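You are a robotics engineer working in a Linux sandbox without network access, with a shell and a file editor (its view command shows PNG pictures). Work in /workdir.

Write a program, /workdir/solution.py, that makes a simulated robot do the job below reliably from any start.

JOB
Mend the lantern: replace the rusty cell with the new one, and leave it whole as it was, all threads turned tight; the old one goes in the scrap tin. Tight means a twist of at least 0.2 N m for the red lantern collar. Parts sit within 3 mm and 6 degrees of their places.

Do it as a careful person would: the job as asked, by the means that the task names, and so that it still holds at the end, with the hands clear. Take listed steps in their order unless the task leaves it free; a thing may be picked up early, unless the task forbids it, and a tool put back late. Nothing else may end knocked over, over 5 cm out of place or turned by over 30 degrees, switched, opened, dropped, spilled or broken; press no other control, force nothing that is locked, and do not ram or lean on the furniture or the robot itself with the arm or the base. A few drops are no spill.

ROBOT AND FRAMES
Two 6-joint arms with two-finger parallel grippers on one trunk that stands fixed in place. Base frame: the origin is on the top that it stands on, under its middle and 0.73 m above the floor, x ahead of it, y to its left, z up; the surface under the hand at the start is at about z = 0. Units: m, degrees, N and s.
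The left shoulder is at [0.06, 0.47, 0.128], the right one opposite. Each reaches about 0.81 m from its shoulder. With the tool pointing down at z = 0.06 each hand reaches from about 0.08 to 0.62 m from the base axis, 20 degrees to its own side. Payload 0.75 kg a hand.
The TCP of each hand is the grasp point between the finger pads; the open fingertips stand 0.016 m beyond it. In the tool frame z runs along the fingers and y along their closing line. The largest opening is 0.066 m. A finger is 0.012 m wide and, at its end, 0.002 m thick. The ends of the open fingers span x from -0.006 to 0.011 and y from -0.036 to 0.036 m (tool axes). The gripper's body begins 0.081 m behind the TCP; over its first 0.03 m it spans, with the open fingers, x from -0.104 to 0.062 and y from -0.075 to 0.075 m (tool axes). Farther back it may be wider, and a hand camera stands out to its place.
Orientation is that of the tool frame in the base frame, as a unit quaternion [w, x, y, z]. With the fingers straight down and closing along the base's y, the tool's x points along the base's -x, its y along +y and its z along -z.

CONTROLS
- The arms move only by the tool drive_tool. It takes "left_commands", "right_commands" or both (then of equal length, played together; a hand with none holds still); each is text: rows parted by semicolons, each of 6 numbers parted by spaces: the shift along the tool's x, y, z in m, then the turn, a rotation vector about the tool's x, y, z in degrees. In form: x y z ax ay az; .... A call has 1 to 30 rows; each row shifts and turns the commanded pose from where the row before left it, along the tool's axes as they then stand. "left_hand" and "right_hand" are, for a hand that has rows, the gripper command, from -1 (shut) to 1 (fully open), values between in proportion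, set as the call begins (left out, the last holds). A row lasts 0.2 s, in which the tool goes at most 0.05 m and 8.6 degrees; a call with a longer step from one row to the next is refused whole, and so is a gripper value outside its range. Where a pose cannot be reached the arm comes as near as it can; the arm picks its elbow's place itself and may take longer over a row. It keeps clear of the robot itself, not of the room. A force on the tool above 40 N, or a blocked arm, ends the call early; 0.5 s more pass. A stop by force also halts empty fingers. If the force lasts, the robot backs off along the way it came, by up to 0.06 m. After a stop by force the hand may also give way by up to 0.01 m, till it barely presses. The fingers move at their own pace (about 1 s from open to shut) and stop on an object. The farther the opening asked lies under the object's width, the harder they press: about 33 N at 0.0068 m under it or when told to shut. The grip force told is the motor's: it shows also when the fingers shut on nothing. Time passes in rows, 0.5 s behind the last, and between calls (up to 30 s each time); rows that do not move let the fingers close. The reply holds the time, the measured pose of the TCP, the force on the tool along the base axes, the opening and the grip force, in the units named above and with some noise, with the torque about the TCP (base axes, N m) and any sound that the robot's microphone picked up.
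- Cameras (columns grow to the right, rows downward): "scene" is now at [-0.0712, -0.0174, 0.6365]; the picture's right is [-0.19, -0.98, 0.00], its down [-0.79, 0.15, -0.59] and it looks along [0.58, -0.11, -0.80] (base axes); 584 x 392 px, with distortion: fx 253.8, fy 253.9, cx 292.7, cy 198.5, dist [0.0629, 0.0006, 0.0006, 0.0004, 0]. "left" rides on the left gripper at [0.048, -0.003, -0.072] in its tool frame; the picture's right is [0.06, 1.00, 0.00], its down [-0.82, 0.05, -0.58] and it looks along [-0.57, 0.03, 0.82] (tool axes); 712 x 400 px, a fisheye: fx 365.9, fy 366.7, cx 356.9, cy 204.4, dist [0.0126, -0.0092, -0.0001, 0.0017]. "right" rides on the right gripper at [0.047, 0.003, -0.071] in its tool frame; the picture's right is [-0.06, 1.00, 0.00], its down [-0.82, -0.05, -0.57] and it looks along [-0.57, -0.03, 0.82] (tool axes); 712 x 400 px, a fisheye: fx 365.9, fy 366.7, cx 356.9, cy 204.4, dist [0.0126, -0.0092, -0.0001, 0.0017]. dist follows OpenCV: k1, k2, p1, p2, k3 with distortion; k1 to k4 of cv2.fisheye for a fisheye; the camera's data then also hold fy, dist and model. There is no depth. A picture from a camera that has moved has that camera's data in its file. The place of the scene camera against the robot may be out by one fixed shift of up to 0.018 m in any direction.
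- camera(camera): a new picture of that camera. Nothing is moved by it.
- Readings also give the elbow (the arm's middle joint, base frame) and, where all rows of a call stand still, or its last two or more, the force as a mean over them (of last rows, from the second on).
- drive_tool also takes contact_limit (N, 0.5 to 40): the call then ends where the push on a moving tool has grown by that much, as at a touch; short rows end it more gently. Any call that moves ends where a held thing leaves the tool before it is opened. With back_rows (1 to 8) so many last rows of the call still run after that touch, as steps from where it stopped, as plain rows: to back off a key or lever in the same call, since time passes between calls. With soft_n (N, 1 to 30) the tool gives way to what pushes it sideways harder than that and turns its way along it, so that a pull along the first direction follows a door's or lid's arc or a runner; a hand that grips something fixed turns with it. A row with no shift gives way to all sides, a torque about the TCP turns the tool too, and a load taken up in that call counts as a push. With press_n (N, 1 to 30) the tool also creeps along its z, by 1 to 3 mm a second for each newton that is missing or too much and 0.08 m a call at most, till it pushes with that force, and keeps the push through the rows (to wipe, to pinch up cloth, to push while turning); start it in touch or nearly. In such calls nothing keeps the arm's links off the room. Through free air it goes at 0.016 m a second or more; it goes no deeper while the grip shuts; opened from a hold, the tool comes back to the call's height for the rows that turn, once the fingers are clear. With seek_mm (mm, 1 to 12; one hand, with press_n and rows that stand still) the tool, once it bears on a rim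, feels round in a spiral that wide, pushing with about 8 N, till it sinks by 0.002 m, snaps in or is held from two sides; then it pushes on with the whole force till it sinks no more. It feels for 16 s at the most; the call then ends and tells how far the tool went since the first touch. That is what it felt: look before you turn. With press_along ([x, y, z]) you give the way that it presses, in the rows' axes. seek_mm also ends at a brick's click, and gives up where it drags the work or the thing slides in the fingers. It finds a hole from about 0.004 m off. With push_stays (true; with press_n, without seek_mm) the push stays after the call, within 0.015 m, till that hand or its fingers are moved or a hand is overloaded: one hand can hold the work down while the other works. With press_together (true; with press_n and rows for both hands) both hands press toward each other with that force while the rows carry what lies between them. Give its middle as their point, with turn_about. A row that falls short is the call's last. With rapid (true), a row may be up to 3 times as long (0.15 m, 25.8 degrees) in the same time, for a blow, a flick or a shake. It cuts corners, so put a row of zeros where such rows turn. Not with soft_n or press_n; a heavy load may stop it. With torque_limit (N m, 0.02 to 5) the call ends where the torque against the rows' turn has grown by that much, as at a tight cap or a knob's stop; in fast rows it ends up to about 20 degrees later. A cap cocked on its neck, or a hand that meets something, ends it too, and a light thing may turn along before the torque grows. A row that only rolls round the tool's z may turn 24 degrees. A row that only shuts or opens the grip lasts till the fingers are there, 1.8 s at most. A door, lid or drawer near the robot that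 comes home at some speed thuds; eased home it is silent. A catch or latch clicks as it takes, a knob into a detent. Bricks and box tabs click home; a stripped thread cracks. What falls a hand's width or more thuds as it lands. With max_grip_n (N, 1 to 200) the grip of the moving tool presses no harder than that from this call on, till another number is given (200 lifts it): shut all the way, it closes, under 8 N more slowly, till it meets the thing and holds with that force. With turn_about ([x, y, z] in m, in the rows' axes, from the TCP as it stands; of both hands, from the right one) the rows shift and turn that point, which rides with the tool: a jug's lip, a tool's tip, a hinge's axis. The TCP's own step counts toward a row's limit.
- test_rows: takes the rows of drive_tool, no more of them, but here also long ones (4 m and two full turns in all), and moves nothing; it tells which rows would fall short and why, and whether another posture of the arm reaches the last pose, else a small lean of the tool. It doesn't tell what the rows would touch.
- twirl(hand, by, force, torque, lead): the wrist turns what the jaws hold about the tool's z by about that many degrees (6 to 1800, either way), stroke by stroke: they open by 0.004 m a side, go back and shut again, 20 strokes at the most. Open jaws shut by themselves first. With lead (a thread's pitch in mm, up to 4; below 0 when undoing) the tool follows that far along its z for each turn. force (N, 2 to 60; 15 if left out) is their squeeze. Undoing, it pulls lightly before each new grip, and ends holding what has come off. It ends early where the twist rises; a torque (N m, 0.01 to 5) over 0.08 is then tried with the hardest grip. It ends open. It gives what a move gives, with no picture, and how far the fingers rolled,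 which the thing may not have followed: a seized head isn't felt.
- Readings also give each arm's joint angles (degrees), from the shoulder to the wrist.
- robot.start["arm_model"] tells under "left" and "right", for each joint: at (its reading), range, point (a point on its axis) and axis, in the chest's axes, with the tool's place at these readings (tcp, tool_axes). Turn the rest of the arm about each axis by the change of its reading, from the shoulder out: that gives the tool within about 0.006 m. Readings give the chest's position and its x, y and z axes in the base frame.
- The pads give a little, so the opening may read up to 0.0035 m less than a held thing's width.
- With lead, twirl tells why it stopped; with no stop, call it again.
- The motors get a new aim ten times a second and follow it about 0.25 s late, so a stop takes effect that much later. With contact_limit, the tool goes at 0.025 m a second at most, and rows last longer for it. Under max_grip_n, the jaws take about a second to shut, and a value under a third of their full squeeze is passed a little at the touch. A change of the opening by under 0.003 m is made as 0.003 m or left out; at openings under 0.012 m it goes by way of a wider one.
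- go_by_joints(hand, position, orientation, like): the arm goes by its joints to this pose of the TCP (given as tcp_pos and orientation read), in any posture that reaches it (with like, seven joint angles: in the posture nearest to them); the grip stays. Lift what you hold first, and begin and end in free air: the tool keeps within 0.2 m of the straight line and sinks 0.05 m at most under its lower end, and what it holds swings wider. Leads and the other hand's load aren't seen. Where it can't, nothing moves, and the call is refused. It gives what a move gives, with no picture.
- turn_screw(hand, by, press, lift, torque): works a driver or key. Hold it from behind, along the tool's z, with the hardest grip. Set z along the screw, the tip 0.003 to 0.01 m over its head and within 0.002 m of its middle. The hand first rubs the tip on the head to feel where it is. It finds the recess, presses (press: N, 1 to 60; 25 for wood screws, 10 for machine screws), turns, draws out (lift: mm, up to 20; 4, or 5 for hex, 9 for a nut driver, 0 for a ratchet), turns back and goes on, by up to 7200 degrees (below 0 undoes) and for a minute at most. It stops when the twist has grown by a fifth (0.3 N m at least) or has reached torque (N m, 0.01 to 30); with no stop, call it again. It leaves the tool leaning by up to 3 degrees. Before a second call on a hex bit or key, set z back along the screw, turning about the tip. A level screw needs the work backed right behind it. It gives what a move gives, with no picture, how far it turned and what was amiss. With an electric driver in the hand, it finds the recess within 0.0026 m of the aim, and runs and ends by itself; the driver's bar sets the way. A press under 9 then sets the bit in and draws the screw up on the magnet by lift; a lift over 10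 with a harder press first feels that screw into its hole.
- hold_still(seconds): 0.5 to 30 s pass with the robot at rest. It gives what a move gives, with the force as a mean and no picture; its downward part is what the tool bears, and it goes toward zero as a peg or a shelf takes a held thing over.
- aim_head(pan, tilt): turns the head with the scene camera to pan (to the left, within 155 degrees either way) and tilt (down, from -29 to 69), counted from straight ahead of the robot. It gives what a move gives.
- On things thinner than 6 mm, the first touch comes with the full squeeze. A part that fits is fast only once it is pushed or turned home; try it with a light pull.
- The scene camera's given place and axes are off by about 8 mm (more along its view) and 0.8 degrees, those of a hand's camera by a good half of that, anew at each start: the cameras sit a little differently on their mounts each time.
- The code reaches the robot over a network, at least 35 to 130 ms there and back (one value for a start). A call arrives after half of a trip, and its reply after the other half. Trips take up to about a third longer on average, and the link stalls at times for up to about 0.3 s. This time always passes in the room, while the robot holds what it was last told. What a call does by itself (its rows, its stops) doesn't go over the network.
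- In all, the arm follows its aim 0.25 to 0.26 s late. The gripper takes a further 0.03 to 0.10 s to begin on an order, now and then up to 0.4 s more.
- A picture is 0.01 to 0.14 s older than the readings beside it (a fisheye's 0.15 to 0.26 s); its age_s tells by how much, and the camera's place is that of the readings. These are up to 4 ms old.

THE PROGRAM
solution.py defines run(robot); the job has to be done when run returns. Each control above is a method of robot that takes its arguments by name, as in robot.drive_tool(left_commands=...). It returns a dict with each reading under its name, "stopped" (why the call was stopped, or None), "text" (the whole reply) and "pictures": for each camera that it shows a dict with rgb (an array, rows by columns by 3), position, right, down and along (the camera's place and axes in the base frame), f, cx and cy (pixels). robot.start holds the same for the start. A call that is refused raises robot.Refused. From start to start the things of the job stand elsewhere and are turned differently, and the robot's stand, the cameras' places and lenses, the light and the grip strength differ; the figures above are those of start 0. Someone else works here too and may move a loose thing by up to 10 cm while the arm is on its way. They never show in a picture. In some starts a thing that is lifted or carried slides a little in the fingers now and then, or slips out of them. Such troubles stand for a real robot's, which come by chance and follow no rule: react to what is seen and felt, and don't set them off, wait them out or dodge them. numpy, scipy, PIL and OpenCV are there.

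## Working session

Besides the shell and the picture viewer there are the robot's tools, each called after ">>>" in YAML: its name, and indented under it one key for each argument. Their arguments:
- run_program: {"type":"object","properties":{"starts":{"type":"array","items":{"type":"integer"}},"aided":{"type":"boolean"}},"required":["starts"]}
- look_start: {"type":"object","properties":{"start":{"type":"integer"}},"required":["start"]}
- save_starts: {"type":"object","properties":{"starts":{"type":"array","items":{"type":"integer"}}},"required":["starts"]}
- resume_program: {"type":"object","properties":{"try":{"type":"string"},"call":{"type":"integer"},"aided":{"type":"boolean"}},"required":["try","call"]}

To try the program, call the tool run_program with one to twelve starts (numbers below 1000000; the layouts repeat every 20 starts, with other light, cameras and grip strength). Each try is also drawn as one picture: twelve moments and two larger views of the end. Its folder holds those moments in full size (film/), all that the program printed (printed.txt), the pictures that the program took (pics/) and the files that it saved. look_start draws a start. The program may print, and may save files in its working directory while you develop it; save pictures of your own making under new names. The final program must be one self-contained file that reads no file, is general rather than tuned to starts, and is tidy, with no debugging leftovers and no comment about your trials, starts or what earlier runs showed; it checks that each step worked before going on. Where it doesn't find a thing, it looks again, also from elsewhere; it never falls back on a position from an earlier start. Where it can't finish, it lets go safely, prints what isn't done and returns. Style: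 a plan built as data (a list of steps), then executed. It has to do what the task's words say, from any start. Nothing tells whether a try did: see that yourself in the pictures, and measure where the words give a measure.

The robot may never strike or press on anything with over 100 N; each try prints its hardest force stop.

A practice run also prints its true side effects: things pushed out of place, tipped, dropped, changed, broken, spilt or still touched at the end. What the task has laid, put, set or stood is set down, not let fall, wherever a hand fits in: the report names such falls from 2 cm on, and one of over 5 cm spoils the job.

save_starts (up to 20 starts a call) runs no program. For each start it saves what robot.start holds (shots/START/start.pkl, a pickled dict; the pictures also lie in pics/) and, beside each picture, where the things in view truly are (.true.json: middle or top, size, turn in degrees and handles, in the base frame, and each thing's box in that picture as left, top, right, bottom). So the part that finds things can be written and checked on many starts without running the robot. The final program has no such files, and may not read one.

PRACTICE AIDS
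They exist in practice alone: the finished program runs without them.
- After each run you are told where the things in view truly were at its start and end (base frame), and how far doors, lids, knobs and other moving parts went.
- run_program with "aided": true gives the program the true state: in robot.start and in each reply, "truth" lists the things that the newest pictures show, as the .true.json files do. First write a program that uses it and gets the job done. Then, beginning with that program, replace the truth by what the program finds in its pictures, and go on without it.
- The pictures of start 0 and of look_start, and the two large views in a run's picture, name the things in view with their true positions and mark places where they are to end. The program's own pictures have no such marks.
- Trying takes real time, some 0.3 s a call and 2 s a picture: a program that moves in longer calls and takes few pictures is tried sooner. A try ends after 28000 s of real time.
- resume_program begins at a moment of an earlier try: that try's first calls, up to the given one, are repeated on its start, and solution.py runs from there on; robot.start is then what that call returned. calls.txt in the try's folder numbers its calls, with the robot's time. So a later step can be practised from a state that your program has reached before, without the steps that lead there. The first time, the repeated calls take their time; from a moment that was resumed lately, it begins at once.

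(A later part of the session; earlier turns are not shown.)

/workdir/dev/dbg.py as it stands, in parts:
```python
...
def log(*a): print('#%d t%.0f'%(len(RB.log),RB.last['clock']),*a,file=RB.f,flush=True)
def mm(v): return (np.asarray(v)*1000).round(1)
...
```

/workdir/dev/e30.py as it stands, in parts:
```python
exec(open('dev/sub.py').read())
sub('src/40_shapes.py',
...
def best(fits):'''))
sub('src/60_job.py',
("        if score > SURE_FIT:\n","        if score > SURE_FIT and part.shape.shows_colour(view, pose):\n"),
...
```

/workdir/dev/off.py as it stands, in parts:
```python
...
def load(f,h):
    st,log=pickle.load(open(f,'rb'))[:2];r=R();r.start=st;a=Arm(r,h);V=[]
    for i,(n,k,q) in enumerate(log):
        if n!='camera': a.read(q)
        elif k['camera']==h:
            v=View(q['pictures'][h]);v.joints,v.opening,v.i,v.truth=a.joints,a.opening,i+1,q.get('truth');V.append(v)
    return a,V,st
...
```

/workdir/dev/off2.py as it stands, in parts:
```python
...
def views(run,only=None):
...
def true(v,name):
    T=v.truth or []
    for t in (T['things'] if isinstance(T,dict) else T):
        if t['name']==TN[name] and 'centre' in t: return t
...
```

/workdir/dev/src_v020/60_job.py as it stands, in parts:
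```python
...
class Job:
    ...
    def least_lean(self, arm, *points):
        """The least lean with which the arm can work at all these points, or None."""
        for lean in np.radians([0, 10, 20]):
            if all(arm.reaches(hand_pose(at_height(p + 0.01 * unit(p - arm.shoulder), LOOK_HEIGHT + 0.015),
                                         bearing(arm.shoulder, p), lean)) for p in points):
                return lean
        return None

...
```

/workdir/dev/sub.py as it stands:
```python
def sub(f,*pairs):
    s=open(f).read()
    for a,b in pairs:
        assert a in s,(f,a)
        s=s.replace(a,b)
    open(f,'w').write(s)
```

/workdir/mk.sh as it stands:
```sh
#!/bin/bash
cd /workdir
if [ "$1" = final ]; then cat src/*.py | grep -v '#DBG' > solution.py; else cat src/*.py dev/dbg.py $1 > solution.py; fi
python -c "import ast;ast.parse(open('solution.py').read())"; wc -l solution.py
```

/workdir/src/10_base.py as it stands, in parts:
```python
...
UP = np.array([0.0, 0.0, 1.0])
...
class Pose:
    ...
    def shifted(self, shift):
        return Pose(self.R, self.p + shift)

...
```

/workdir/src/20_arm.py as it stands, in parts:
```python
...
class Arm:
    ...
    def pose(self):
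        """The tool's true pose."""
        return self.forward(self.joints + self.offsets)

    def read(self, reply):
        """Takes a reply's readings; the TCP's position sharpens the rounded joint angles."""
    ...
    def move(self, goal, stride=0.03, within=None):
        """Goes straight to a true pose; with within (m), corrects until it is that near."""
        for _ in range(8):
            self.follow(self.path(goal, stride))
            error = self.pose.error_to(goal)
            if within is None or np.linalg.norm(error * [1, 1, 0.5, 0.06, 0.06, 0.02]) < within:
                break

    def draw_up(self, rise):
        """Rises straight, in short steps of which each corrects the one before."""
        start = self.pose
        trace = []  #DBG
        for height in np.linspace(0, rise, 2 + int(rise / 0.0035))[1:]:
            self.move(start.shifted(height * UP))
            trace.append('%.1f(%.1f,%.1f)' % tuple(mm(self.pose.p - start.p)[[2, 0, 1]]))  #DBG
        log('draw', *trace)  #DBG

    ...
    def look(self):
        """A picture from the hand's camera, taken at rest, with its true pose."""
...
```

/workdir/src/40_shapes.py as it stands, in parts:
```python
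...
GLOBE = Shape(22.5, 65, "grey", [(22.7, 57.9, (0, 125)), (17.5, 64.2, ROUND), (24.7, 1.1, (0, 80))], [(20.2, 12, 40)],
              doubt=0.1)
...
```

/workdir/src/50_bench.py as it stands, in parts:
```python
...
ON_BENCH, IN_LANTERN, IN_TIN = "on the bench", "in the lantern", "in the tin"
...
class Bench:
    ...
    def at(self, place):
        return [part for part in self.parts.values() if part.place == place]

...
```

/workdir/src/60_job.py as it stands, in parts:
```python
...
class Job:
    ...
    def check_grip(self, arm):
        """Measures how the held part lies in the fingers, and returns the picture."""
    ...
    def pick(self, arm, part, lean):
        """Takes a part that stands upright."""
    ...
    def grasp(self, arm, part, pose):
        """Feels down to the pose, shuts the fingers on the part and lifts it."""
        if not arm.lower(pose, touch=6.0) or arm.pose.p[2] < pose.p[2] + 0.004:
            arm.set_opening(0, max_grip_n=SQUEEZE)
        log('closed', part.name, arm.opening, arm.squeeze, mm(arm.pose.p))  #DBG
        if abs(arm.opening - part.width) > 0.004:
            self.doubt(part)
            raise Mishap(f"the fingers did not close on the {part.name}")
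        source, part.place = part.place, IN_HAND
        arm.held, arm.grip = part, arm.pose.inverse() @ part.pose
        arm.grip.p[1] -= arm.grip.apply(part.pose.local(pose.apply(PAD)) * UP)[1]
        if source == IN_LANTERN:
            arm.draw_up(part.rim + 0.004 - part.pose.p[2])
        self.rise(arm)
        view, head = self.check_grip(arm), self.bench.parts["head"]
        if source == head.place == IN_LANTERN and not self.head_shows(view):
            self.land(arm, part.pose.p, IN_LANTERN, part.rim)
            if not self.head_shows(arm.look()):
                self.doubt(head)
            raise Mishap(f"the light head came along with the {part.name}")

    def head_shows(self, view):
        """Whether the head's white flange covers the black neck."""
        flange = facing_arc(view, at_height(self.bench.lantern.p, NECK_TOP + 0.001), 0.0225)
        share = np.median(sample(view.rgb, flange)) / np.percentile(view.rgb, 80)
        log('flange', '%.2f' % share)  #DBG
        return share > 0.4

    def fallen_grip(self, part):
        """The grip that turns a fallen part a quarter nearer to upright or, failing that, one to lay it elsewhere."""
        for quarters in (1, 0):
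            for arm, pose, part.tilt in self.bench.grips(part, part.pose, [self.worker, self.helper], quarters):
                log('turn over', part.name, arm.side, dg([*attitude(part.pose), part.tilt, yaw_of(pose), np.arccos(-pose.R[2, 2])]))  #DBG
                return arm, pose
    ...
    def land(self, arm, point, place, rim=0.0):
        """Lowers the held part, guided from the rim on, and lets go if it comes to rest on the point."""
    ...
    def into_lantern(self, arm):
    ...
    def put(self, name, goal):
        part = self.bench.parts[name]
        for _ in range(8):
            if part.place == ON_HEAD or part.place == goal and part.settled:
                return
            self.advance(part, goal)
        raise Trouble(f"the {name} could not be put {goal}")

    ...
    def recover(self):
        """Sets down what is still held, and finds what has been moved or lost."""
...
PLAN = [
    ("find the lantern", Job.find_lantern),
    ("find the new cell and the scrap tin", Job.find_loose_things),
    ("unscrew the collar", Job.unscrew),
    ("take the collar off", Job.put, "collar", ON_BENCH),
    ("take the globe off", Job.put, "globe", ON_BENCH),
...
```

```bash
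cd /workdir; python - <<'E'
import glob,re,pickle
import numpy as np
for f in sorted(glob.glob('runs/027*/notes.txt'))+['runs/022_start62/notes.txt','runs/022_start74/notes.txt']:
    d={}
    for l in open(f):
        m=re.search(r'closed (.*?) (0\.\d+) ',l)
        if m: d.setdefault(m[1],[]).append(round(float(m[2])*1000,1))
    st,lg,V=pickle.load(open(f.replace('notes.txt','log.pkl'),'rb'))
    T=st['truth'];T=T['things'] if isinstance(T,dict) else T
    sz={t['name']:t.get('size') for t in T if 'globe' in t['name'] or 'head' in t['name']}
    print(f.split('/')[1],d,list(sz.values()))
E
cat dev/res.py; cat dev/refl.py
```

```text
027_start81 {'collar': [56.9, 56.9], 'globe': [43.7, 43.7], 'head': [37.7, 37.7], 'rusty cell': [30.9, 30.9], 'new cell': [31.1, 30.9]} [[0.049, 0.049, 0.058], [0.049, 0.049, 0.065]]
027_start83 {'collar': [57.0, 57.0], 'globe': [44.2, 43.5], 'head': [38.1, 38.1], 'rusty cell': [31.0], 'new cell': [31.0]} [[0.049, 0.049, 0.058], [0.049, 0.049, 0.065]]
027_start86 {'collar': [56.4, 56.2], 'globe': [43.6, 43.6], 'head': [37.6, 37.6], 'rusty cell': [30.8], 'new cell': [31.2, 31.2]} [[0.049, 0.049, 0.058], [0.049, 0.049, 0.065]]
027_start88 {'collar': [56.4, 56.4], 'globe': [43.5, 43.5], 'head': [37.6, 37.6], 'rusty cell': [30.9, 31.0], 'new cell': [30.7]} [[0.049, 0.049, 0.058], [0.049, 0.049, 0.065]]
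027_start92 {'collar': [56.4, 56.1], 'globe': [43.5, 43.5], 'head': [37.4, 37.4], 'rusty cell': [30.9, 30.9], 'new cell': [30.9]} [[0.049, 0.049, 0.058], [0.049, 0.049, 0.065]]
027_start93 {'collar': [56.8, 56.5], 'globe': [43.5, 43.5, 43.5], 'head': [37.9, 37.8], 'rusty cell': [30.9, 30.9], 'new cell': [31.0]} [[0.049, 0.049, 0.058], [0.049, 0.049, 0.065]]
027_start94 {'collar': [57.1, 56.0], 'globe': [43.5, 43.5, 43.5], 'head': [37.7, 37.7], 'rusty cell': [31.0, 31.0, 31.0], 'new cell': [31.0]} [[0.049, 0.049, 0.058], [0.049, 0.049, 0.065]]
027_start95 {'collar': [57.3, 57.0], 'globe': [44.1, 44.1], 'head': [37.8, 38.1], 'rusty cell': [31.2, 30.9], 'new cell': [30.9]} [[0.049, 0.049, 0.058], [0.049, 0.049, 0.065]]
027_start96 {'collar': [56.1, 56.1], 'globe': [43.7, 43.6], 'head': [37.7, 37.7], 'rusty cell': [30.9, 31.2], 'new cell': [31.0]} [[0.049, 0.049, 0.058], [0.049, 0.049, 0.065]]
027_start97 {'collar': [56.2, 56.2], 'globe': [43.6, 43.6], 'head': [37.4, 37.4], 'rusty cell': [31.0, 31.0, 31.0, 31.0], 'new cell': [31.0]} [[0.049, 0.049, 0.058], [0.049, 0.049, 0.065]]
027_start98 {'collar': [56.4, 56.1], 'globe': [43.5, 43.5], 'head': [37.7, 37.7], 'rusty cell': [30.9, 30.9], 'new cell': [30.9]} [[0.049, 0.049, 0.058], [0.049, 0.049, 0.065]]
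027_start99 {'collar': [57.2, 57.0], 'globe': [44.2, 44.2], 'head': [38.1, 38.1], 'rusty cell': [31.0], 'new cell': [30.8]} [[0.049, 0.049, 0.058], [0.049, 0.049, 0.065]]
022_start62 {'collar': [56.7], 'globe': [43.5, 43.5, 43.5, 43.5, 43.5, 43.5]} [[0.049, 0.049, 0.058], [0.049, 0.049, 0.065]]
022_start74 {'collar': [56.9, 56.6], 'globe': [43.7, 43.6], 'head': [37.7, 38.0], 'rusty cell': [30.9], 'new cell': [31.2]} [[0.049, 0.049, 0.058], [0.049, 0.049, 0.065]]
import sys,pickle,base64,subprocess
run,call=sys.argv[1],int(sys.argv[2]);C=pickle.load(open(f'runs/{run}/checkpoints.pkl','rb'))
call=max(c for c in C if c<=call);st=dict(C[call],call=call);st['start'].pop('truth',None)
open('dev/resume_state.py','w').write("\nimport base64\nRESUME=pickle.loads(base64.b64decode(%r))\n"%base64.b64encode(pickle.dumps(st))+''.join(open(f).read() for f in sys.argv[3:]))
subprocess.run(['./mk.sh','dev/resume_state.py']);print('resume',run,'call',call,'step',st['index'])

_grasp2=Job.grasp
def grasp2(self,arm,part,pose):
    if part.shape is HEAD and not part.fallen and part.place==globals().get('REFL_AT',IN_LANTERN):
        pose=pose.shifted(.021*UP);part.pose=part.pose.shifted(.021*UP);log('HIGH GRIP')
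    _grasp2(self,arm,part,pose)
Job.grasp=grasp2
```

```bash
cd /workdir; cp -r src dev/src_v027; cat > dev/e31.py <<'E'
exec(open('dev/sub.py').read())
sub('src/20_arm.py',
('''    def draw_up(self, rise):
        """Rises straight, in short steps of which each corrects the one before."""
        start = self.pose
        trace = []  #DBG
        for height in np.linspace(0, rise, 2 + int(rise / 0.0035))[1:]:
            self.move(start.shifted(height * UP))
            trace.append('%.1f(%.1f,%.1f)' % tuple(mm(self.pose.p - start.p)[[2, 0, 1]]))  #DBG
''','''    def draw_up(self, goal):
        """Rises straight to the goal, in short steps of which each corrects the one before."""
        rise = max(goal.p[2] - self.pose.p[2], 0.0)
        trace = []  #DBG
        for rest in np.linspace(rise, 0, 2 + int(rise / 0.0035))[1:]:
            self.move(goal.shifted(-rest * UP))
            trace.append('%.1f(%.1f,%.1f)' % tuple(mm(self.pose.p - goal.p)[[2, 0, 1]]))  #DBG
'''))
sub('src/60_job.py',
('''        if source == IN_LANTERN:
            arm.draw_up(part.rim + 0.004 - part.pose.p[2])
        self.rise(arm)
        view, head = self.check_grip(arm), self.bench.parts["head"]
        if source == head.place == IN_LANTERN and not self.head_shows(view):
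            self.land(arm, part.pose.p, IN_LANTERN, part.rim)
''','''        if source == IN_LANTERN:
            self.draw_out(arm)
        else:
            self.rise(arm)
            self.check_grip(arm)

    def draw_out(self, arm):
        """Lifts the held part off the lantern. The globe fits the light head closely and may take it along."""
        part, start = arm.held, arm.pose
        if part.shape is GLOBE:
            arm.draw_up(start.shifted(0.016 * UP))
            self.check_head(arm, arm.look())
        arm.draw_up(start.shifted((part.rim + 0.004 - part.pose.p[2]) * UP))
        self.rise(arm)
        self.check_head(arm, self.check_grip(arm))

    def check_head(self, arm, view):
        """Puts the held part back if the light head has not stayed on the neck."""
        part, head = arm.held, self.bench.parts["head"]
        if head.place == IN_LANTERN and not self.head_shows(view):
            self.land(arm, part.pose.p, IN_LANTERN, part.rim)
'''))
E
python dev/e31.py
cat > dev/cycle.py <<'E'

def cycle(job):
    arm,globe,head=job.worker,job.bench.parts['globe'],job.bench.parts['head']
    lean=least_lean(arm,globe.pose.p)
    global SQUEEZE
    for i in range(CYCLES):
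        SQUEEZE=(25,10)[i%2]
        try:
            job.pick(arm,globe,lean);log('CYCLE',SQUEEZE,'clean')
            job.into_lantern(arm)
        except Mishap as m:
            log('CYCLE',SQUEEZE,m)
            if 'came along' not in str(m) or head.place!=IN_LANTERN: job.recover()
            if globe.place!=IN_LANTERN or head.place!=IN_LANTERN: log('CYCLE end');return
CYCLES=8
PLAN[4:]=[('cycle',cycle),PLAN[-1]]
E
./mk.sh dev/cycle.py
```

```text
1991 solution.py
```

>>> run_program:
  starts: [93,94,62,74,27,98]
  aided: true

```text
start 93: the program ran to its end; ended at 796 s after 612 calls; force stops 0; side effects: none; picture: runs/028_start93/film.png
truly, at the start (base frame, m): cell middle [0.392, -0.04, 0.035], turned -100.0 degrees; white light head middle [0.33, 0.11, 0.085], turned -90.0 degrees; silver reflector middle [0.33, 0.11, 0.09], turned -90.0 degrees; clear lantern globe middle [0.33, 0.11, 0.092], turned -90.0 degrees; red lantern collar middle [0.33, 0.11, 0.059], turned -90.0 degrees; scrap tin top [0.275, -0.177, 0.004], turned -119.0 degrees; red lantern foot middle [0.329, 0.11, 0.028], turned -90.0 degrees; scrap tin middle [0.275, -0.177, 0.02], turned -119.0 degrees; leaflet middle [0.606, 0.059, 0.133], turned -72.0 degrees; porcelain fuse cover middle [0.38, -0.41, 0.016], turned -86.0 degrees; red cartridge fuse middle [0.275, -0.418, 0.011], turned -86.0 degrees
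truly, at the end (base frame, m): cell middle [0.392, -0.04, 0.035], turned -100.0 degrees; white light head middle [0.332, 0.108, 0.085], turned -87.0 degrees; silver reflector middle [0.331, 0.107, 0.09], turned -87.0 degrees; clear lantern globe middle [0.331, 0.108, 0.092], turned -87.0 degrees; red lantern collar middle [0.256, 0.264, 0.021], turned 95.0 degrees; scrap tin top [0.275, -0.177, 0.004], turned -119.0 degrees; porcelain fuse cover middle [0.38, -0.41, 0.016], turned -86.0 degrees; porcelain fuse cover middle [0.38, -0.48, 0.016], turned -88.0 degrees; red cartridge fuse middle [0.275, -0.418, 0.011], turned -86.0 degrees; blue cartridge fuse middle [0.275, -0.484, 0.011], turned -87.0 degrees; porcelain fuse cover middle [0.38, -0.55, 0.016], turned -93.0 degrees; yellow cartridge fuse middle [0.275, -0.55, 0.011], turned -95.0 degrees; brown switch dome middle [0.49, -0.385, 0.013], turned -90.0 degrees; porcelain tumbler switch middle [0.49, -0.47, 0.02], turned -90.0 degrees; porcelain tumbler switch middle [0.49, -0.55, 0.02], turned -90.0 degrees; scrap tin middle [0.275, -0.177, 0.02], turned -119.0 degrees
The lantern is mended.

start 94: the program ran to its end; ended at 884 s after 662 calls; force stops 0; side effects: none; picture: runs/028_start94/film.png
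truly, at the start (base frame, m): cell middle [0.326, 0.192, 0.035], turned -70.0 degrees; white light head middle [0.33, 0.11, 0.085], turned -90.0 degrees; silver reflector middle [0.33, 0.11, 0.09], turned -90.0 degrees; clear lantern globe middle [0.33, 0.11, 0.092], turned -90.0 degrees; red lantern collar middle [0.33, 0.11, 0.059], turned -90.0 degrees; scrap tin top [0.329, -0.083, 0.004], turned -109.0 degrees; scrap tin middle [0.329, -0.083, 0.02], turned -109.0 degrees; red lantern foot middle [0.329, 0.11, 0.028], turned -90.0 degrees; leaflet middle [0.665, 0.14, 0.133], turned -91.0 degrees
truly, at the end (base frame, m): cell middle [0.326, 0.192, 0.035], turned -70.0 degrees; white light head middle [0.332, 0.107, 0.085], turned -89.0 degrees; silver reflector middle [0.332, 0.107, 0.09], turned -93.0 degrees; clear lantern globe middle [0.332, 0.107, 0.092], turned -89.0 degrees; red lantern collar middle [0.238, 0.262, 0.021], turned 92.0 degrees; scrap tin top [0.329, -0.083, 0.004], turned -109.0 degrees; porcelain fuse cover middle [0.38, -0.41, 0.016], turned -86.0 degrees; porcelain fuse cover middle [0.38, -0.48, 0.016], turned -88.0 degrees; red cartridge fuse middle [0.275, -0.418, 0.011], turned -86.0 degrees; blue cartridge fuse middle [0.275, -0.484, 0.011], turned -87.0 degrees; porcelain fuse cover middle [0.38, -0.55, 0.016], turned -93.0 degrees; yellow cartridge fuse middle [0.275, -0.55, 0.011], turned -95.0 degrees; brown switch dome middle [0.49, -0.385, 0.013], turned -90.0 degrees; porcelain tumbler switch middle [0.49, -0.47, 0.02], turned -90.0 degrees; porcelain tumbler switch middle [0.49, -0.55, 0.02], turned -90.0 degrees; red lantern foot middle [0.33, 0.109, 0.028], turned -90.0 degrees
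Stopped: the head is not to be found. Not done: cycle; take the hands away.

start 62: the program ran to its end; ended at 850 s after 704 calls; force stops 0; side effects: none; picture: runs/028_start62/film.png
truly, at the start (base frame, m): cell middle [0.247, 0.079, 0.035], turned 69.0 degrees; white light head middle [0.28, 0.16, 0.085], turned -90.0 degrees; silver reflector middle [0.28, 0.16, 0.09], turned -90.0 degrees; clear lantern globe middle [0.28, 0.16, 0.092], turned -90.0 degrees; red lantern collar middle [0.28, 0.16, 0.059], turned -90.0 degrees; scrap tin top [0.302, -0.131, 0.004], turned -88.0 degrees; porcelain fuse cover middle [0.33, -0.5, 0.016], turned -93.0 degrees; porcelain fuse cover middle [0.33, -0.43, 0.016], turned -88.0 degrees; porcelain tumbler switch middle [0.44, -0.5, 0.02], turned -90.0 degrees; porcelain tumbler switch middle [0.44, -0.42, 0.02], turned -90.0 degrees; porcelain fuse cover middle [0.33, -0.36, 0.016], turned -86.0 degrees; brown switch dome middle [0.44, -0.335, 0.013], turned -90.0 degrees; yellow cartridge fuse middle [0.225, -0.5, 0.011], turned -95.0 degrees; blue cartridge fuse middle [0.225, -0.434, 0.011], turned -87.0 degrees; red cartridge fuse middle [0.225, -0.368, 0.011], turned -86.0 degrees; leaflet middle [0.581, 0.147, 0.133], turned -99.0 degrees
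truly, at the end (base frame, m): cell middle [0.247, 0.079, 0.035], turned 69.0 degrees; white light head middle [0.282, 0.159, 0.085], turned -89.0 degrees; silver reflector middle [0.282, 0.159, 0.09], turned -90.0 degrees; clear lantern globe middle [0.282, 0.159, 0.092], turned -89.0 degrees; red lantern collar middle [0.312, 0.339, 0.021], turned 115.0 degrees; scrap tin top [0.302, -0.131, 0.004], turned -88.0 degrees; porcelain fuse cover middle [0.33, -0.43, 0.016], turned -88.0 degrees; porcelain fuse cover middle [0.33, -0.36, 0.016], turned -86.0 degrees; porcelain fuse cover middle [0.33, -0.5, 0.016], turned -93.0 degrees; blue cartridge fuse middle [0.225, -0.434, 0.011], turned -87.0 degrees; red cartridge fuse middle [0.225, -0.368, 0.011], turned -86.0 degrees; porcelain tumbler switch middle [0.44, -0.42, 0.02], turned -90.0 degrees; yellow cartridge fuse middle [0.225, -0.5, 0.011], turned -95.0 degrees; brown switch dome middle [0.44, -0.335, 0.013], turned -90.0 degrees; porcelain tumbler switch middle [0.44, -0.5, 0.02], turned -90.0 degrees; red lantern foot middle [0.28, 0.16, 0.028], turned -90.0 degrees
The lantern is mended.

start 74: the program ran to its end; ended at 737 s after 566 calls; force stops 0; side effects: none; picture: runs/028_start74/film.png
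truly, at the start (base frame, m): cell middle [0.326, 0.192, 0.035], turned -70.0 degrees; white light head middle [0.33, 0.11, 0.085], turned -90.0 degrees; silver reflector middle [0.33, 0.11, 0.09], turned -90.0 degrees; clear lantern globe middle [0.33, 0.11, 0.092], turned -90.0 degrees; red lantern collar middle [0.33, 0.11, 0.059], turned -90.0 degrees; scrap tin top [0.329, -0.083, 0.004], turned -109.0 degrees; scrap tin middle [0.329, -0.083, 0.02], turned -109.0 degrees; red lantern foot middle [0.329, 0.11, 0.028], turned -90.0 degrees; leaflet middle [0.665, 0.14, 0.133], turned -91.0 degrees; porcelain fuse cover middle [0.38, -0.41, 0.016], turned -86.0 degrees; brown switch dome middle [0.49, -0.385, 0.013], turned -90.0 degrees; red cartridge fuse middle [0.275, -0.418, 0.011], turned -86.0 degrees
truly, at the end (base frame, m): cell middle [0.326, 0.192, 0.035], turned -70.0 degrees; white light head middle [0.332, 0.108, 0.085], turned -89.0 degrees; silver reflector middle [0.332, 0.107, 0.09], turned -89.0 degrees; clear lantern globe middle [0.332, 0.108, 0.092], turned -90.0 degrees; red lantern collar middle [0.239, 0.261, 0.021], turned 91.0 degrees; scrap tin top [0.329, -0.083, 0.004], turned -109.0 degrees; porcelain fuse cover middle [0.38, -0.41, 0.016], turned -86.0 degrees; porcelain fuse cover middle [0.38, -0.48, 0.016], turned -88.0 degrees; red cartridge fuse middle [0.275, -0.418, 0.011], turned -86.0 degrees; blue cartridge fuse middle [0.275, -0.484, 0.011], turned -87.0 degrees; porcelain fuse cover middle [0.38, -0.55, 0.016], turned -93.0 degrees; yellow cartridge fuse middle [0.275, -0.55, 0.011], turned -95.0 degrees; brown switch dome middle [0.49, -0.385, 0.013], turned -90.0 degrees; porcelain tumbler switch middle [0.49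, -0.47, 0.02], turned -90.0 degrees; porcelain tumbler switch middle [0.49, -0.55, 0.02], turned -90.0 degrees; red lantern foot middle [0.33, 0.109, 0.028], turned -90.0 degrees
Stopped: the head is not to be found. Not done: cycle; take the hands away.

start 27: the program ran to its end; ended at 853 s after 703 calls; force stops 0; side effects: none; picture: runs/028_start27/film.png
truly, at the start (base frame, m): cell middle [0.356, -0.037, 0.035], turned -126.0 degrees; white light head middle [0.28, 0.06, 0.085], turned -90.0 degrees; silver reflector middle [0.28, 0.06, 0.09], turned -90.0 degrees; clear lantern globe middle [0.28, 0.06, 0.092], turned -90.0 degrees; red lantern collar middle [0.28, 0.06, 0.059], turned -90.0 degrees; scrap tin top [0.264, -0.196, 0.004], turned -122.0 degrees; red lantern foot middle [0.279, 0.06, 0.028], turned -90.0 degrees; scrap tin middle [0.264, -0.196, 0.02], turned -122.0 degrees; leaflet middle [0.588, 0.105, 0.133], turned -95.0 degrees; brown switch dome middle [0.44, -0.435, 0.013], turned -90.0 degrees; porcelain fuse cover middle [0.33, -0.46, 0.016], turned -86.0 degrees; red cartridge fuse middle [0.225, -0.468, 0.011], turned -86.0 degrees; porcelain fuse cover middle [0.33, -0.53, 0.016], turned -88.0 degrees
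truly, at the end (base frame, m): cell middle [0.356, -0.037, 0.035], turned -126.0 degrees; white light head middle [0.282, 0.059, 0.085], turned -95.0 degrees; silver reflector middle [0.282, 0.059, 0.09], turned -96.0 degrees; clear lantern globe middle [0.282, 0.058, 0.092], turned -95.0 degrees; red lantern collar middle [0.252, 0.236, 0.021], turned 91.0 degrees; scrap tin top [0.264, -0.196, 0.004], turned -122.0 degrees; porcelain fuse cover middle [0.33, -0.46, 0.016], turned -86.0 degrees; porcelain fuse cover middle [0.33, -0.53, 0.016], turned -88.0 degrees; red cartridge fuse middle [0.225, -0.468, 0.011], turned -86.0 degrees; brown switch dome middle [0.44, -0.435, 0.013], turned -90.0 degrees; blue cartridge fuse middle [0.225, -0.534, 0.011], turned -87.0 degrees; porcelain tumbler switch middle [0.44, -0.52, 0.02], turned -90.0 degrees; porcelain fuse cover middle [0.33, -0.6, 0.016], turned -93.0 degrees; yellow cartridge fuse middle [0.225, -0.6, 0.011], turned -95.0 degrees; porcelain tumbler switch middle [0.44, -0.6, 0.02], turned -90.0 degrees; scrap tin middle [0.264, -0.196, 0.02], turned -122.0 degrees
The lantern is mended.

start 98: the program ran to its end; ended at 998 s after 824 calls; force stops 0; side effects: none; picture: runs/028_start98/film.png
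truly, at the start (base frame, m): cell middle [0.153, 0.052, 0.035], turned 136.0 degrees; white light head middle [0.33, 0.06, 0.085], turned -90.0 degrees; silver reflector middle [0.33, 0.06, 0.09], turned -90.0 degrees; clear lantern globe middle [0.33, 0.06, 0.092], turned -90.0 degrees; red lantern collar middle [0.33, 0.06, 0.059], turned -90.0 degrees; scrap tin top [0.426, -0.132, 0.004], turned 70.0 degrees; red lantern foot middle [0.329, 0.06, 0.028], turned -90.0 degrees; scrap tin middle [0.426, -0.132, 0.02], turned 70.0 degrees; leaflet middle [0.64, 0.0, 0.133], turned -89.0 degrees; porcelain fuse cover middle [0.38, -0.46, 0.016], turned -86.0 degrees; brown switch dome middle [0.49, -0.435, 0.013], turned -90.0 degrees
truly, at the end (base frame, m): cell middle [0.153, 0.052, 0.035], turned 136.0 degrees; white light head middle [0.33, 0.06, 0.085], turned -90.0 degrees; silver reflector middle [0.33, 0.059, 0.09], turned -90.0 degrees; clear lantern globe middle [0.33, 0.059, 0.092], turned -90.0 degrees; red lantern collar middle [0.253, 0.215, 0.021], turned 96.0 degrees; scrap tin top [0.426, -0.132, 0.004], turned 70.0 degrees; porcelain fuse cover middle [0.38, -0.46, 0.016], turned -86.0 degrees; red cartridge fuse middle [0.275, -0.468, 0.011], turned -86.0 degrees; porcelain fuse cover middle [0.38, -0.53, 0.016], turned -88.0 degrees; blue cartridge fuse middle [0.275, -0.534, 0.011], turned -87.0 degrees; porcelain fuse cover middle [0.38, -0.6, 0.016], turned -93.0 degrees; yellow cartridge fuse middle [0.275, -0.6, 0.011], turned -95.0 degrees; brown switch dome middle [0.49, -0.435, 0.013], turned -90.0 degrees; porcelain tumbler switch middle [0.49, -0.52, 0.02], turned -90.0 degrees; porcelain tumbler switch middle [0.49, -0.6,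 0.02], turned -90.0 degrees; scrap tin middle [0.426, -0.132, 0.02], turned 70.0 degrees
The lantern is mended.
```

```bash
cd /workdir; for s in 93 94 62 74 27 98; do echo "== $s: $(grep -E "CYCLE|flange" runs/028_start$s/notes.txt | sed -E 's/^#([0-9]+) t[0-9]+ //; s/flange //; s/the light head came along with the globe/ALONG/; s/CYCLE //' | tr '\n' ';' | cut -c1-420)"; done; grep -E "TRUE|flange|CYCLE|put |seat" runs/028_start94/notes.txt | tail -22 | cut -c1-170
```

```text
== 93: 0.84;0.80;0.86;25 clean;0.13;0.81;10 ALONG;0.12;0.82;25 ALONG;0.11;0.74;10 ALONG;0.13;0.75;25 ALONG;0.13;0.71;10 ALONG;0.11;0.21;25 ALONG;0.12;0.20;10 ALONG;
== 94: 0.72;0.74;0.86;25 clean;0.14;0.82;10 ALONG;0.11;0.84;25 ALONG;0.12;0.76;10 ALONG;0.12;0.67;25 ALONG;0.15;0.49;10 ALONG;0.09;0.40;25 ALONG;0.12;0.15;10 ALONG;
== 62: 0.88;0.82;0.86;25 clean;0.84;0.85;10 clean;0.78;0.78;25 clean;0.90;0.90;10 clean;0.75;0.20;0.73;25 ALONG;0.19;0.86;10 ALONG;0.12;0.49;25 ALONG;0.15;0.46;10 ALONG;
== 74: 0.76;0.77;0.77;25 clean;0.12;0.76;10 ALONG;0.12;0.23;25 ALONG;0.13;0.31;10 ALONG;0.10;0.13;25 ALONG;
== 27: 0.84;0.81;0.86;25 clean;0.75;0.86;10 clean;0.16;0.84;25 ALONG;0.12;0.84;10 ALONG;0.10;0.85;25 ALONG;0.81;0.93;10 clean;0.82;0.19;0.73;25 ALONG;0.14;0.57;10 ALONG;
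== 98: 0.72;0.93;0.84;25 clean;0.82;0.76;10 clean;0.87;0.82;25 clean;0.83;0.86;10 clean;0.82;0.19;0.77;25 ALONG;0.45;0.19;0.80;10 ALONG;0.29;0.83;25 ALONG;0.76;0.19;0.81;10 ALONG;
#457 t577           TRUE head 331 108 85 y-89 t0 | refl 331 108 90 y-93 t0 | globe 331 108 92 y-89 t0
#457 t577 flange 0.67
#457 t577 CYCLE 25 the light head came along with the globe
#481 t606           TRUE head 331 108 101 y-89 t0 | refl 331 107 106 y-93 t0 | globe 331 108 107 y-89 t0
#481 t606 flange 0.15
#493 t623 put globe True [ 1.8 -1.4  0.7] tilt [128.9   1.6]
#497 t628           TRUE head 332 108 85 y-89 t0 | refl 332 108 90 y-93 t0 | globe 332 108 92 y-89 t0
#497 t628 flange 0.49
#497 t628 CYCLE 10 the light head came along with the globe
#524 t658           TRUE head 331 108 100 y-88 t0 | refl 331 108 105 y-93 t0 | globe 331 108 107 y-88 t0
#524 t658 flange 0.09
#536 t675 put globe True [ 0.8 -1.8 -0.3] tilt [124.8   1.4]
#540 t680           TRUE head 331 108 85 y-89 t0 | refl 332 108 90 y-93 t0 | globe 331 108 92 y-89 t0
#540 t680 flange 0.40
#540 t680 CYCLE 25 the light head came along with the globe
#564 t708           TRUE head 331 108 102 y-89 t0 | refl 332 108 107 y-93 t0 | globe 331 108 108 y-89 t0
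#564 t708 flange 0.12
#577 t727 put globe True [ 0.8 -1.7  0. ] tilt [124.9   1.4]
#581 t732           TRUE head 332 107 85 y-89 t0 | refl 332 107 90 y-93 t0 | globe 332 107 92 y-89 t0
#581 t732 flange 0.15
#581 t732 CYCLE 10 the light head came along with the globe
#599 t756 in seat? head [ 0.7 -1.4 56. ] 0.50
```

```bash
cd /workdir; cat > dev/cyc.py <<'E'
import sys,re,glob,pickle
import numpy as np
for f in sorted(glob.glob(f'runs/{sys.argv[1]}_*/notes.txt')):
    print(f);L=open(f).read().split('\n');on=False;out='';sh=np.array([.06,.47])
    for l in L:
        if 'calib left' in l:
            c=np.array(re.findall(r'\[(.*?)\]',l)[2].split(),float)[:2]/1000;u=(c-sh)/np.linalg.norm(c-sh);R=np.array([u,[-u[1],u[0]]])
        if 'STEP cycle' in l: on=True
        if not on: continue
        m=re.search(r'refine globe \[(.*?)\]',l)
        if m: p=np.array(m[1].split(),float)[:2];out+=' ref(%.1f,%.1f)'%tuple(R@(p-c*1000))
        m=re.search(r'closed globe (\S+) (\S+) \[(.*?)\]',l)
        if m: q=np.array(m[3].split(),float);out+=' w%.1f at(%.1f,%.1f,%.0f)'%(float(m[1])*1000,*(R@(q[:2]-p)),q[2])
        if ' draw ' in l:
            t=np.array(re.findall(r'(-?[\d.]+)\((-?[\d.]+),(-?[\d.]+)\)',l),float);d=t[:,1:]@R.T
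            out+=' out:'+','.join('%.1f'%x for x in d[:7,0])+' side%.1f'%d[np.abs(d[:,1]).argmax(),1]
        m=re.search(r'put globe \S+ \[(.*?)\] tilt \[(.*?)\]',l)
        if m: out+=' put(%.1f,%.1f) t%s'%(*(R@np.array(m[1].split(),float)[:2]),m[2].split()[1])
        if 'CYCLE' in l: print('  ','ALONG' if 'along' in l else l.split()[-1][:5],out);out=''
E
python dev/cyc.py 028 | cut -c1-230
```

```text
runs/028_start27/notes.txt
   clean  ref(0.2,-0.0) w44.1 at(-0.4,0.5,105) out:-1.0,0.5,-0.3,-0.2,-0.6 side-0.2 out:0.2,0.2,-0.7,-0.9,0.7,0.4,-0.4 side1.1
   clean  put(-0.1,0.2) t0.3 ref(-0.5,-0.2) ref(-0.9,-0.1) w44.5 at(-0.4,0.0,103) out:-1.6,0.5,0.8,-0.5,-0.2 side-0.7 out:0.2,-0.0,0.2,-0.4,-0.1,-0.2,-0.3 side-1.4
   ALONG  put(0.2,-0.1) t0.6 ref(-1.2,0.2) ref(-1.4,0.3) w43.7 at(-1.1,-0.4,102) out:-1.0,0.2,0.2,-0.2,0.4 side1.2 put(4.6,-0.2) t1.7
   ALONG  ref(0.6,0.3) w44.5 at(0.5,0.3,106) out:-0.4,-0.6,-0.8,-0.1,0.3 side-0.2 put(2.7,0.4) t1.7
   ALONG  ref(0.4,0.3) w43.7 at(-0.9,-1.0,104) out:-0.8,0.6,-0.1,-0.1,-0.4 side0.9 put(4.6,-1.0) t1.5
   clean  ref(0.9,-0.5) w44.1 at(-0.9,-0.6,104) out:-0.1,0.8,0.2,-1.3,-0.5 side-0.2 out:-0.1,-0.4,-0.1,0.3,0.2,0.0,-0.2 side-1.1
   ALONG  put(1.7,0.4) t0.5 ref(1.3,0.1) ref(1.3,0.3) w43.7 at(-0.3,0.1,104) out:-0.5,-1.2,0.0,1.5,0.1 side-0.2 out:-0.3,0.5,0.4,-0.8,-1.3,-0.0,0.6 side0.9 put(2.1,-0.0) t0.9
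   ALONG  ref(2.4,0.2) w44.1 at(0.4,-0.3,105) out:-0.8,-1.0,-0.1,0.5,1.4 side-0.5 put(1.8,0.0) t1.7
runs/028_start62/notes.txt
   clean  ref(-0.0,0.6) w43.5 at(0.0,-0.6,105) out:0.5,-0.2,-0.2,0.1,-0.8 side0.2 out:0.4,-0.3,-0.2,-0.1,-0.2,-0.2,-0.3 side-0.6
   clean  put(-0.2,0.0) t0.2 ref(-2.0,0.7) ref(-1.8,0.6) w44.1 at(-0.1,0.2,104) out:-0.9,-0.3,-0.4,-0.2,-0.9 side-0.2 out:0.7,0.5,-0.3,0.4,0.5,-0.2,-0.1 side-0.9
   clean  put(1.4,0.9) t0.4 ref(-1.3,0.9) ref(-1.0,0.8) w43.5 at(0.5,1.0,105) out:-1.4,-0.5,-0.4,-0.0,-0.1 side-1.1 out:0.1,-0.1,-0.1,0.3,-0.3,0.3,-0.1 side-0.7
   clean  put(1.0,0.2) t0.2 ref(-0.9,0.3) ref(-0.7,0.6) w44.1 at(0.0,0.2,104) out:-0.5,0.1,0.6,0.4,-1.3 side-0.5 out:-0.3,0.7,-0.0,-0.1,-0.0,-1.1,-0.5 side-1.0
   ALONG  put(0.7,1.1) t0.4 ref(-0.9,2.0) ref(-0.9,1.9) w43.5 at(-1.4,0.4,104) out:-0.9,-0.3,0.7,0.4,-0.9 side-0.5 out:-0.9,0.4,0.2,0.1,0.3,0.5,0.4 side1.1 put(0.6,0.0) t0.4
   ALONG  ref(-0.6,2.0) w43.8 at(-0.6,-0.2,104) out:-0.9,0.1,-0.0,-0.1,-0.1 side-0.7 put(5.3,-0.5) t1.6
   ALONG  ref(0.5,0.7) w43.5 at(-0.0,0.1,103) out:-1.0,0.0,0.1,0.0,0.2 side-0.2 put(3.1,0.6) t1.4
   ALONG  ref(2.0,1.1) w44.1 at(0.2,0.2,105) out:-0.8,-0.4,-0.3,-1.7,0.2 side-0.4 put(2.3,0.8) t1.4
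runs/028_start74/notes.txt
   clean  ref(-0.4,-0.3) w43.6 at(-0.4,0.1,104) out:-0.9,0.0,0.8,0.0,-0.8 side-0.5 out:-0.0,0.4,-0.1,-0.1,0.4,-0.4,-1.0 side-0.4
   ALONG  put(1.0,0.2) t0.5 ref(-0.8,0.3) ref(-0.9,0.5) w43.9 at(-0.5,0.5,104) out:-1.7,-1.1,0.9,0.5,0.8 side0.5 put(3.8,-0.3) t1.5
   ALONG  ref(1.1,0.0) w43.6 at(0.5,0.4,105) out:-1.4,-0.0,0.2,-1.1,-0.4 side0.3 put(2.5,0.6) t1.6
   ALONG  ref(2.9,0.4) w43.9 at(-1.5,-0.5,106) out:-0.6,0.3,0.4,-0.5,-0.2 side0.4 put(1.9,0.5) t1.6
   ALONG  ref(3.3,0.7) w43.6 at(-0.0,0.1,104) out:-1.0,-0.5,0.0,-0.5,0.1 side0.6 put(3.1,-0.6) t1.4
runs/028_start93/notes.txt
   clean  ref(-0.4,0.0) w43.5 at(0.5,0.5,105) out:-0.8,0.6,-1.0,0.6,0.4 side0.2 out:0.5,-0.7,-0.4,-0.2,-0.0,-0.4,0.1 side-0.2
   ALONG  put(1.0,0.3) t0.3 ref(-0.5,0.2) ref(-0.5,0.2) w44.0 at(0.4,-0.2,105) out:-0.1,0.0,-0.1,-0.6,-0.6 side-0.5 put(2.5,-0.2) t1.5
   ALONG  ref(0.7,-0.0) w43.5 at(0.2,-0.1,105) out:-0.7,0.3,0.7,-1.3,0.6 side-0.6 put(2.2,0.4) t1.4
   ALONG  ref(0.1,0.3) w43.8 at(-1.6,-0.5,103) out:1.3,0.3,-1.2,0.4,0.2 side-0.5 put(2.2,-0.4) t1.5
   ALONG  ref(1.2,-0.2) w43.5 at(-1.0,0.2,104) out:-0.1,-0.1,0.3,0.3,0.0 side0.2 put(2.1,0.1) t1.4
   ALONG  ref(1.3,-0.1) w43.8 at(-0.7,0.7,105) out:-0.1,0.1,-0.3,-0.0,0.1 side-0.2 put(3.3,0.1) t1.4
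   ALONG  ref(1.5,-0.1) w43.5 at(-0.1,0.3,104) out:-0.8,-0.7,0.5,0.7,-0.5 side0.2 put(2.5,0.2) t1.7
   ALONG  ref(2.4,0.0) w44.0 at(-0.1,0.1,105) out:-0.3,-0.1,-0.8,-0.5,-0.6 side-0.5 put(1.8,0.3) t1.3
runs/028_start94/notes.txt
   clean  ref(-1.8,-0.3) w43.5 at(0.2,-0.1,105) out:-0.9,-0.6,-0.5,-0.3,-0.2 side-0.8 out:0.2,0.2,-0.5,-0.6,0.5,0.4,0.0 side1.0
   ALONG  put(1.7,-0.4) t0.6 ref(-0.1,0.5) ref(-0.4,0.5) w43.8 at(-0.2,-0.1,105) out:-0.9,-0.7,0.4,-0.4,-0.2 side-0.5 put(1.9,-0.1) t1.6
   ALONG  ref(0.3,0.1) w43.5 at(-0.2,-1.2,106) out:-1.2,-0.9,0.4,0.7,-0.6 side0.4 put(3.3,-0.3) t1.3
   ALONG  ref(0.6,-0.4) w43.8 at(0.1,-0.1,104) out:-1.2,-0.5,-0.2,-0.3,-0.0 side0.5 put(2.8,-0.4) t1.6
   ALONG  ref(1.2,-0.9) w43.5 at(0.2,0.4,106) out:-1.3,-0.4,0.0,0.8,-0.4 side-0.7 put(2.7,0.7) t1.6
   ALONG  ref(1.8,-0.2) w43.8 at(-0.6,0.3,105) out:-0.3,-0.4,-0.8,-0.3,0.3 side-0.6 put(2.2,0.6) t1.6
   ALONG  ref(1.9,0.1) w43.5 at(-0.0,-0.7,105) out:-1.1,-0.8,0.7,0.5,-1.0 side-0.3 put(1.9,-0.4) t1.4
   ALONG  ref(2.3,-0.4) w43.8 at(-0.3,-0.6,104) out:-1.3,-0.3,0.4,0.7,-0.7 side0.5 put(1.8,-0.3) t1.4
runs/028_start98/notes.txt
   clean  ref(-0.9,0.4) w43.5 at(0.6,-0.3,106) out:-1.5,-1.3,1.3,0.8,-1.3 side-0.9 out:-0.4,0.1,0.5,-0.2,0.1,0.0,-1.5 side-0.9
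   clean  put(3.6,0.2) t0.8 put(0.5,-0.7) t0.6 ref(-1.8,0.5) ref(-2.0,0.6) w43.9 at(-1.1,-0.1,106) out:-1.3,-0.3,0.6,-0.3,0.1 side0.3 out:0.2,0.5,0.0,0.0,0.2,-0.2,0.2 side-1.5
   clean  put(0.6,0.1) t0.6 ref(-1.2,0.9) ref(-1.2,0.8) w43.5 at(0.4,0.2,105) out:-1.1,-0.6,0.0,0.4,-0.7 side0.3 out:-0.6,-0.1,0.0,0.4,-0.2,-1.4,1.1 side1.2
   clean  put(1.4,0.1) t0.8 ref(-1.6,1.6) ref(-1.4,1.4) w43.9 at(0.0,0.7,104) out:-0.4,-0.1,-0.4,-1.5,0.0 side0.2 out:0.4,0.6,0.5,-1.5,0.1,0.0,0.4 side0.9
   ALONG  put(1.1,0.2) t0.5 ref(-1.0,0.8) ref(-1.3,0.9) w43.5 at(-0.3,0.3,104) out:-1.3,-0.3,0.1,-0.2,0.5 side-0.6 out:0.3,-0.6,-0.7,-0.4,0.6,0.9,-0.7 side1.1 put(1.2,-0.3) t0.8
   ALONG  ref(-0.5,0.8) w43.9 at(0.1,0.4,104) out:-0.9,-0.4,-1.1,0.4,0.8 side0.6 out:-0.1,-0.9,-0.5,0.7,-0.3,-0.8,0.5 side1.1 put(1.2,-0.1) t0.8
   ALONG  ref(-0.2,1.0) w43.5 at(0.4,0.2,105) out:-0.1,-0.9,-0.6,0.0,0.0 side-0.5 put(3.8,-0.8) t2.
   ALONG  ref(0.1,0.5) w43.9 at(-0.6,0.4,104) out:-0.6,0.2,-0.3,-0.3,0.0 side-0.1 out:0.0,0.2,0.5,-0.0,-0.1,-0.7,0.0 side-1.2 put(1.4,-0.1) t0.9
```

```bash
cd /workdir; python - <<'E'
exec(open('dev/off2.py').read())
import collections
c=collections.Counter()
for f in glob.glob('runs/02[278]*/log.pkl'):
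    st,lg,V=pickle.load(open(f,'rb'))
    for d in V:
        T=d['truth'] or []
        for t in (T['things'] if isinstance(T,dict) else T):
            if t['name'] in('white light head','silver reflector','clear lantern globe'): c[t.get('tilt')]+=1
print(sorted(c.items(),key=lambda x:-x[1])[:14])
ims=[]
for run,i in(('027_start93',217),('027_start93',251),('027_start94',247),('027_start92',None)):
    if i is None:
        import re;i=int(re.search(r'#(\d+) t\d+ in hand globe',open(f'runs/{run}/notes.txt').read())[1])
    v=next(views(run,[i]))
    print(run,i,[true(v,n) for n in('head','refl','globe')] if i==251 else '')
    im=(255*(v.rgb/255)**.8).astype(np.uint8)[::-1,::-1,::-1];ims.append(cv2.resize(im[0:400,156:556],(640,640),interpolation=cv2.INTER_CUBIC))
cv2.imwrite('dev/m.png',np.vstack([np.hstack(ims[:2]),np.hstack(ims[2:])]))
E
```

```text
[(0, 5638), (111, 80), (1, 75), (100, 42), (101, 26), (90, 26), (98, 25), (95, 17), (92, 9), (2, 8), (4, 4), (7, 4), (3, 4), (11, 2)]
027_start93 217 
027_start93 251 [{'name': 'white light head', 'centre': [0.33, 0.109, 0.156], 'size': [0.049, 0.049, 0.058], 'yaw': -90.0, 'tilt': 0, 'foot_top_z': [0.127, 0.185]}, {'name': 'silver reflector', 'centre': [0.33, 0.109, 0.161], 'size': [0.038, 0.038, 0.016], 'yaw': -90.0, 'tilt': 0, 'foot_top_z': [0.153, 0.169]}, {'name': 'clear lantern globe', 'centre': [0.33, 0.11, 0.162], 'size': [0.049, 0.049, 0.065], 'yaw': -90.0, 'tilt': 0, 'foot_top_z': [0.13, 0.195]}]
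027_start94 247 
027_start92 249 
```

View /workdir/dev/m.png

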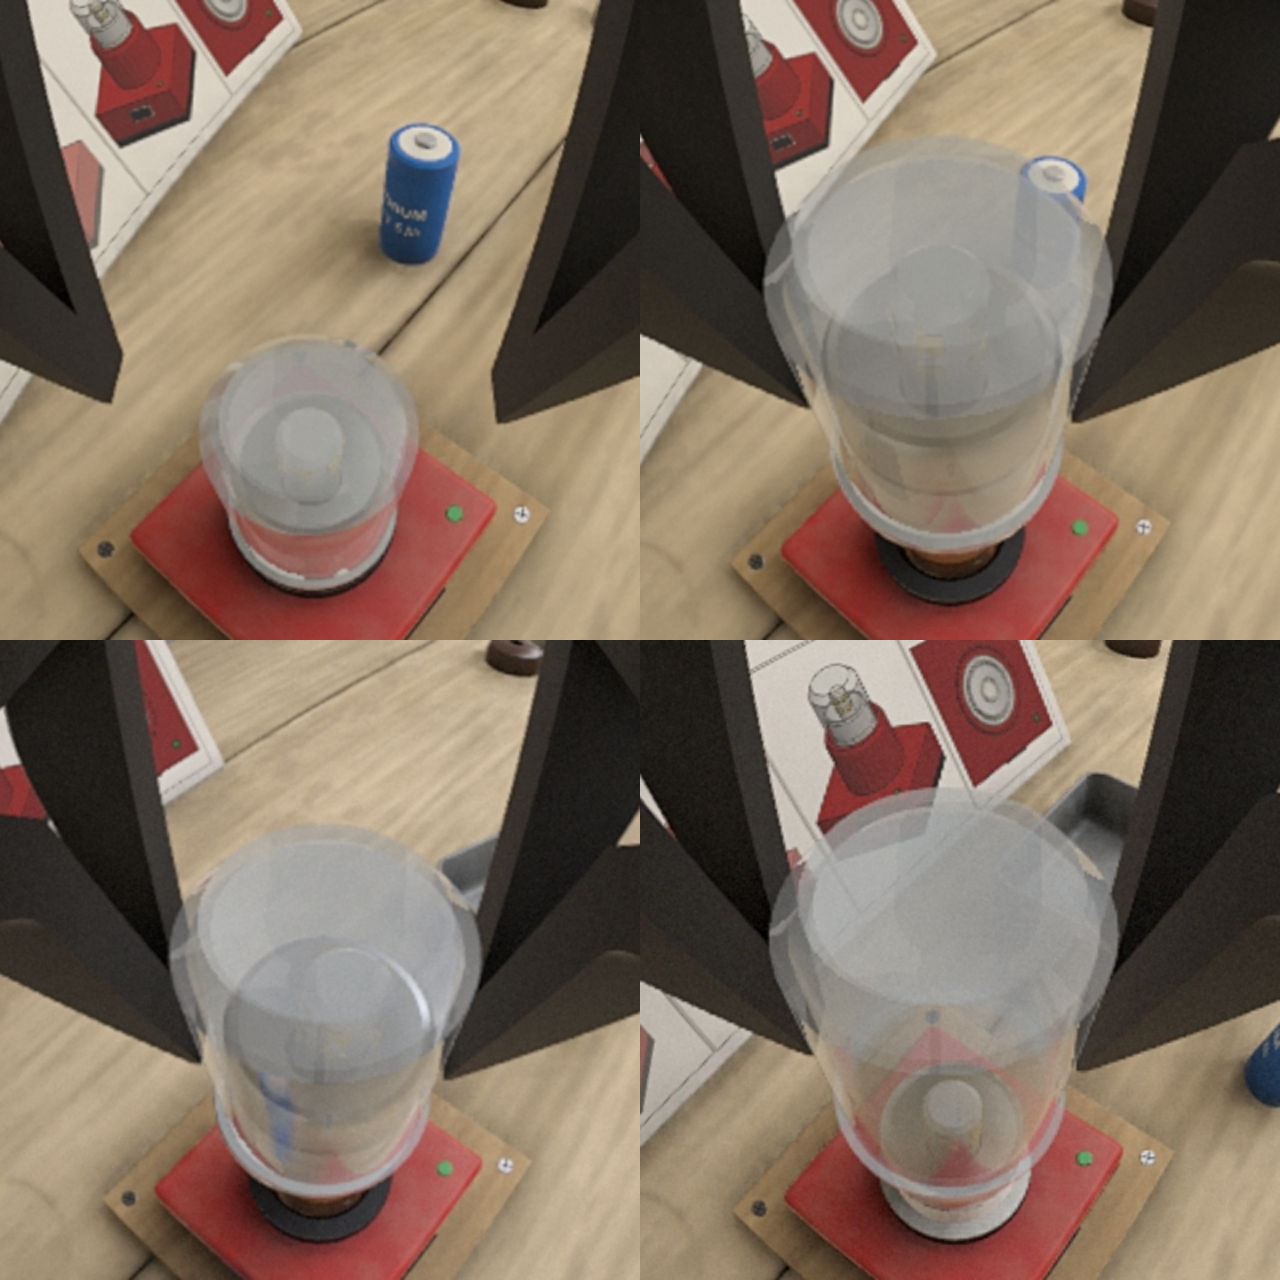

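```bash
cd /workdir; python - <<'E'
exec(open('dev/off2.py').read())
import re
out=[]
for f in sorted(glob.glob('runs/0*/log.pkl')):
    if '028' in f: continue
    try: st,lg,V=pickle.load(open(f,'rb'))
    except Exception: continue
    for d in V[::-1]:
        class v: truth=d['truth']
        h,g,c=true(v,'head'),true(v,'globe'),true(v,'collar')
        if h and g and c and d['i']>500 and abs(g['centre'][2]-.092)<.002 and abs(c['centre'][2]-.059)<.002:
            out.append(round((g['yaw']-h['yaw']+180)%360-180));break
print(sorted(out))
for f in sorted(glob.glob('runs/028*/notes.txt')):
    on=False;s=''
    for l in open(f):
        if 'STEP cycle' in l: on=True
        if not on: continue
        if 'lower True' in l: s+=' F%s'%re.findall(r'F(-?[\d.]+)',l)[-2]
        if 'closed globe' in l: s+=' z%s'%l.split()[-1].strip(']')
        if 'flange' in l and float(l.split()[-1])<.3 and 'z' in s.split()[-1]: s+=' ALONG'
    print(f[5:16],s)
E
ls runs/028_start93; sed -n 1,5p runs/028_start93/printed.txt
```

```text
calls.txt
checkpoints.pkl
film
film.png
fits.jpg
log.pkl
notes.txt
pics
printed.txt
solution.py
The lantern is mended.Traceback (most recent call last):
  File "<stdin>", line 8, in <module>
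TypeError: 'NoneType' object is not subscriptable
```

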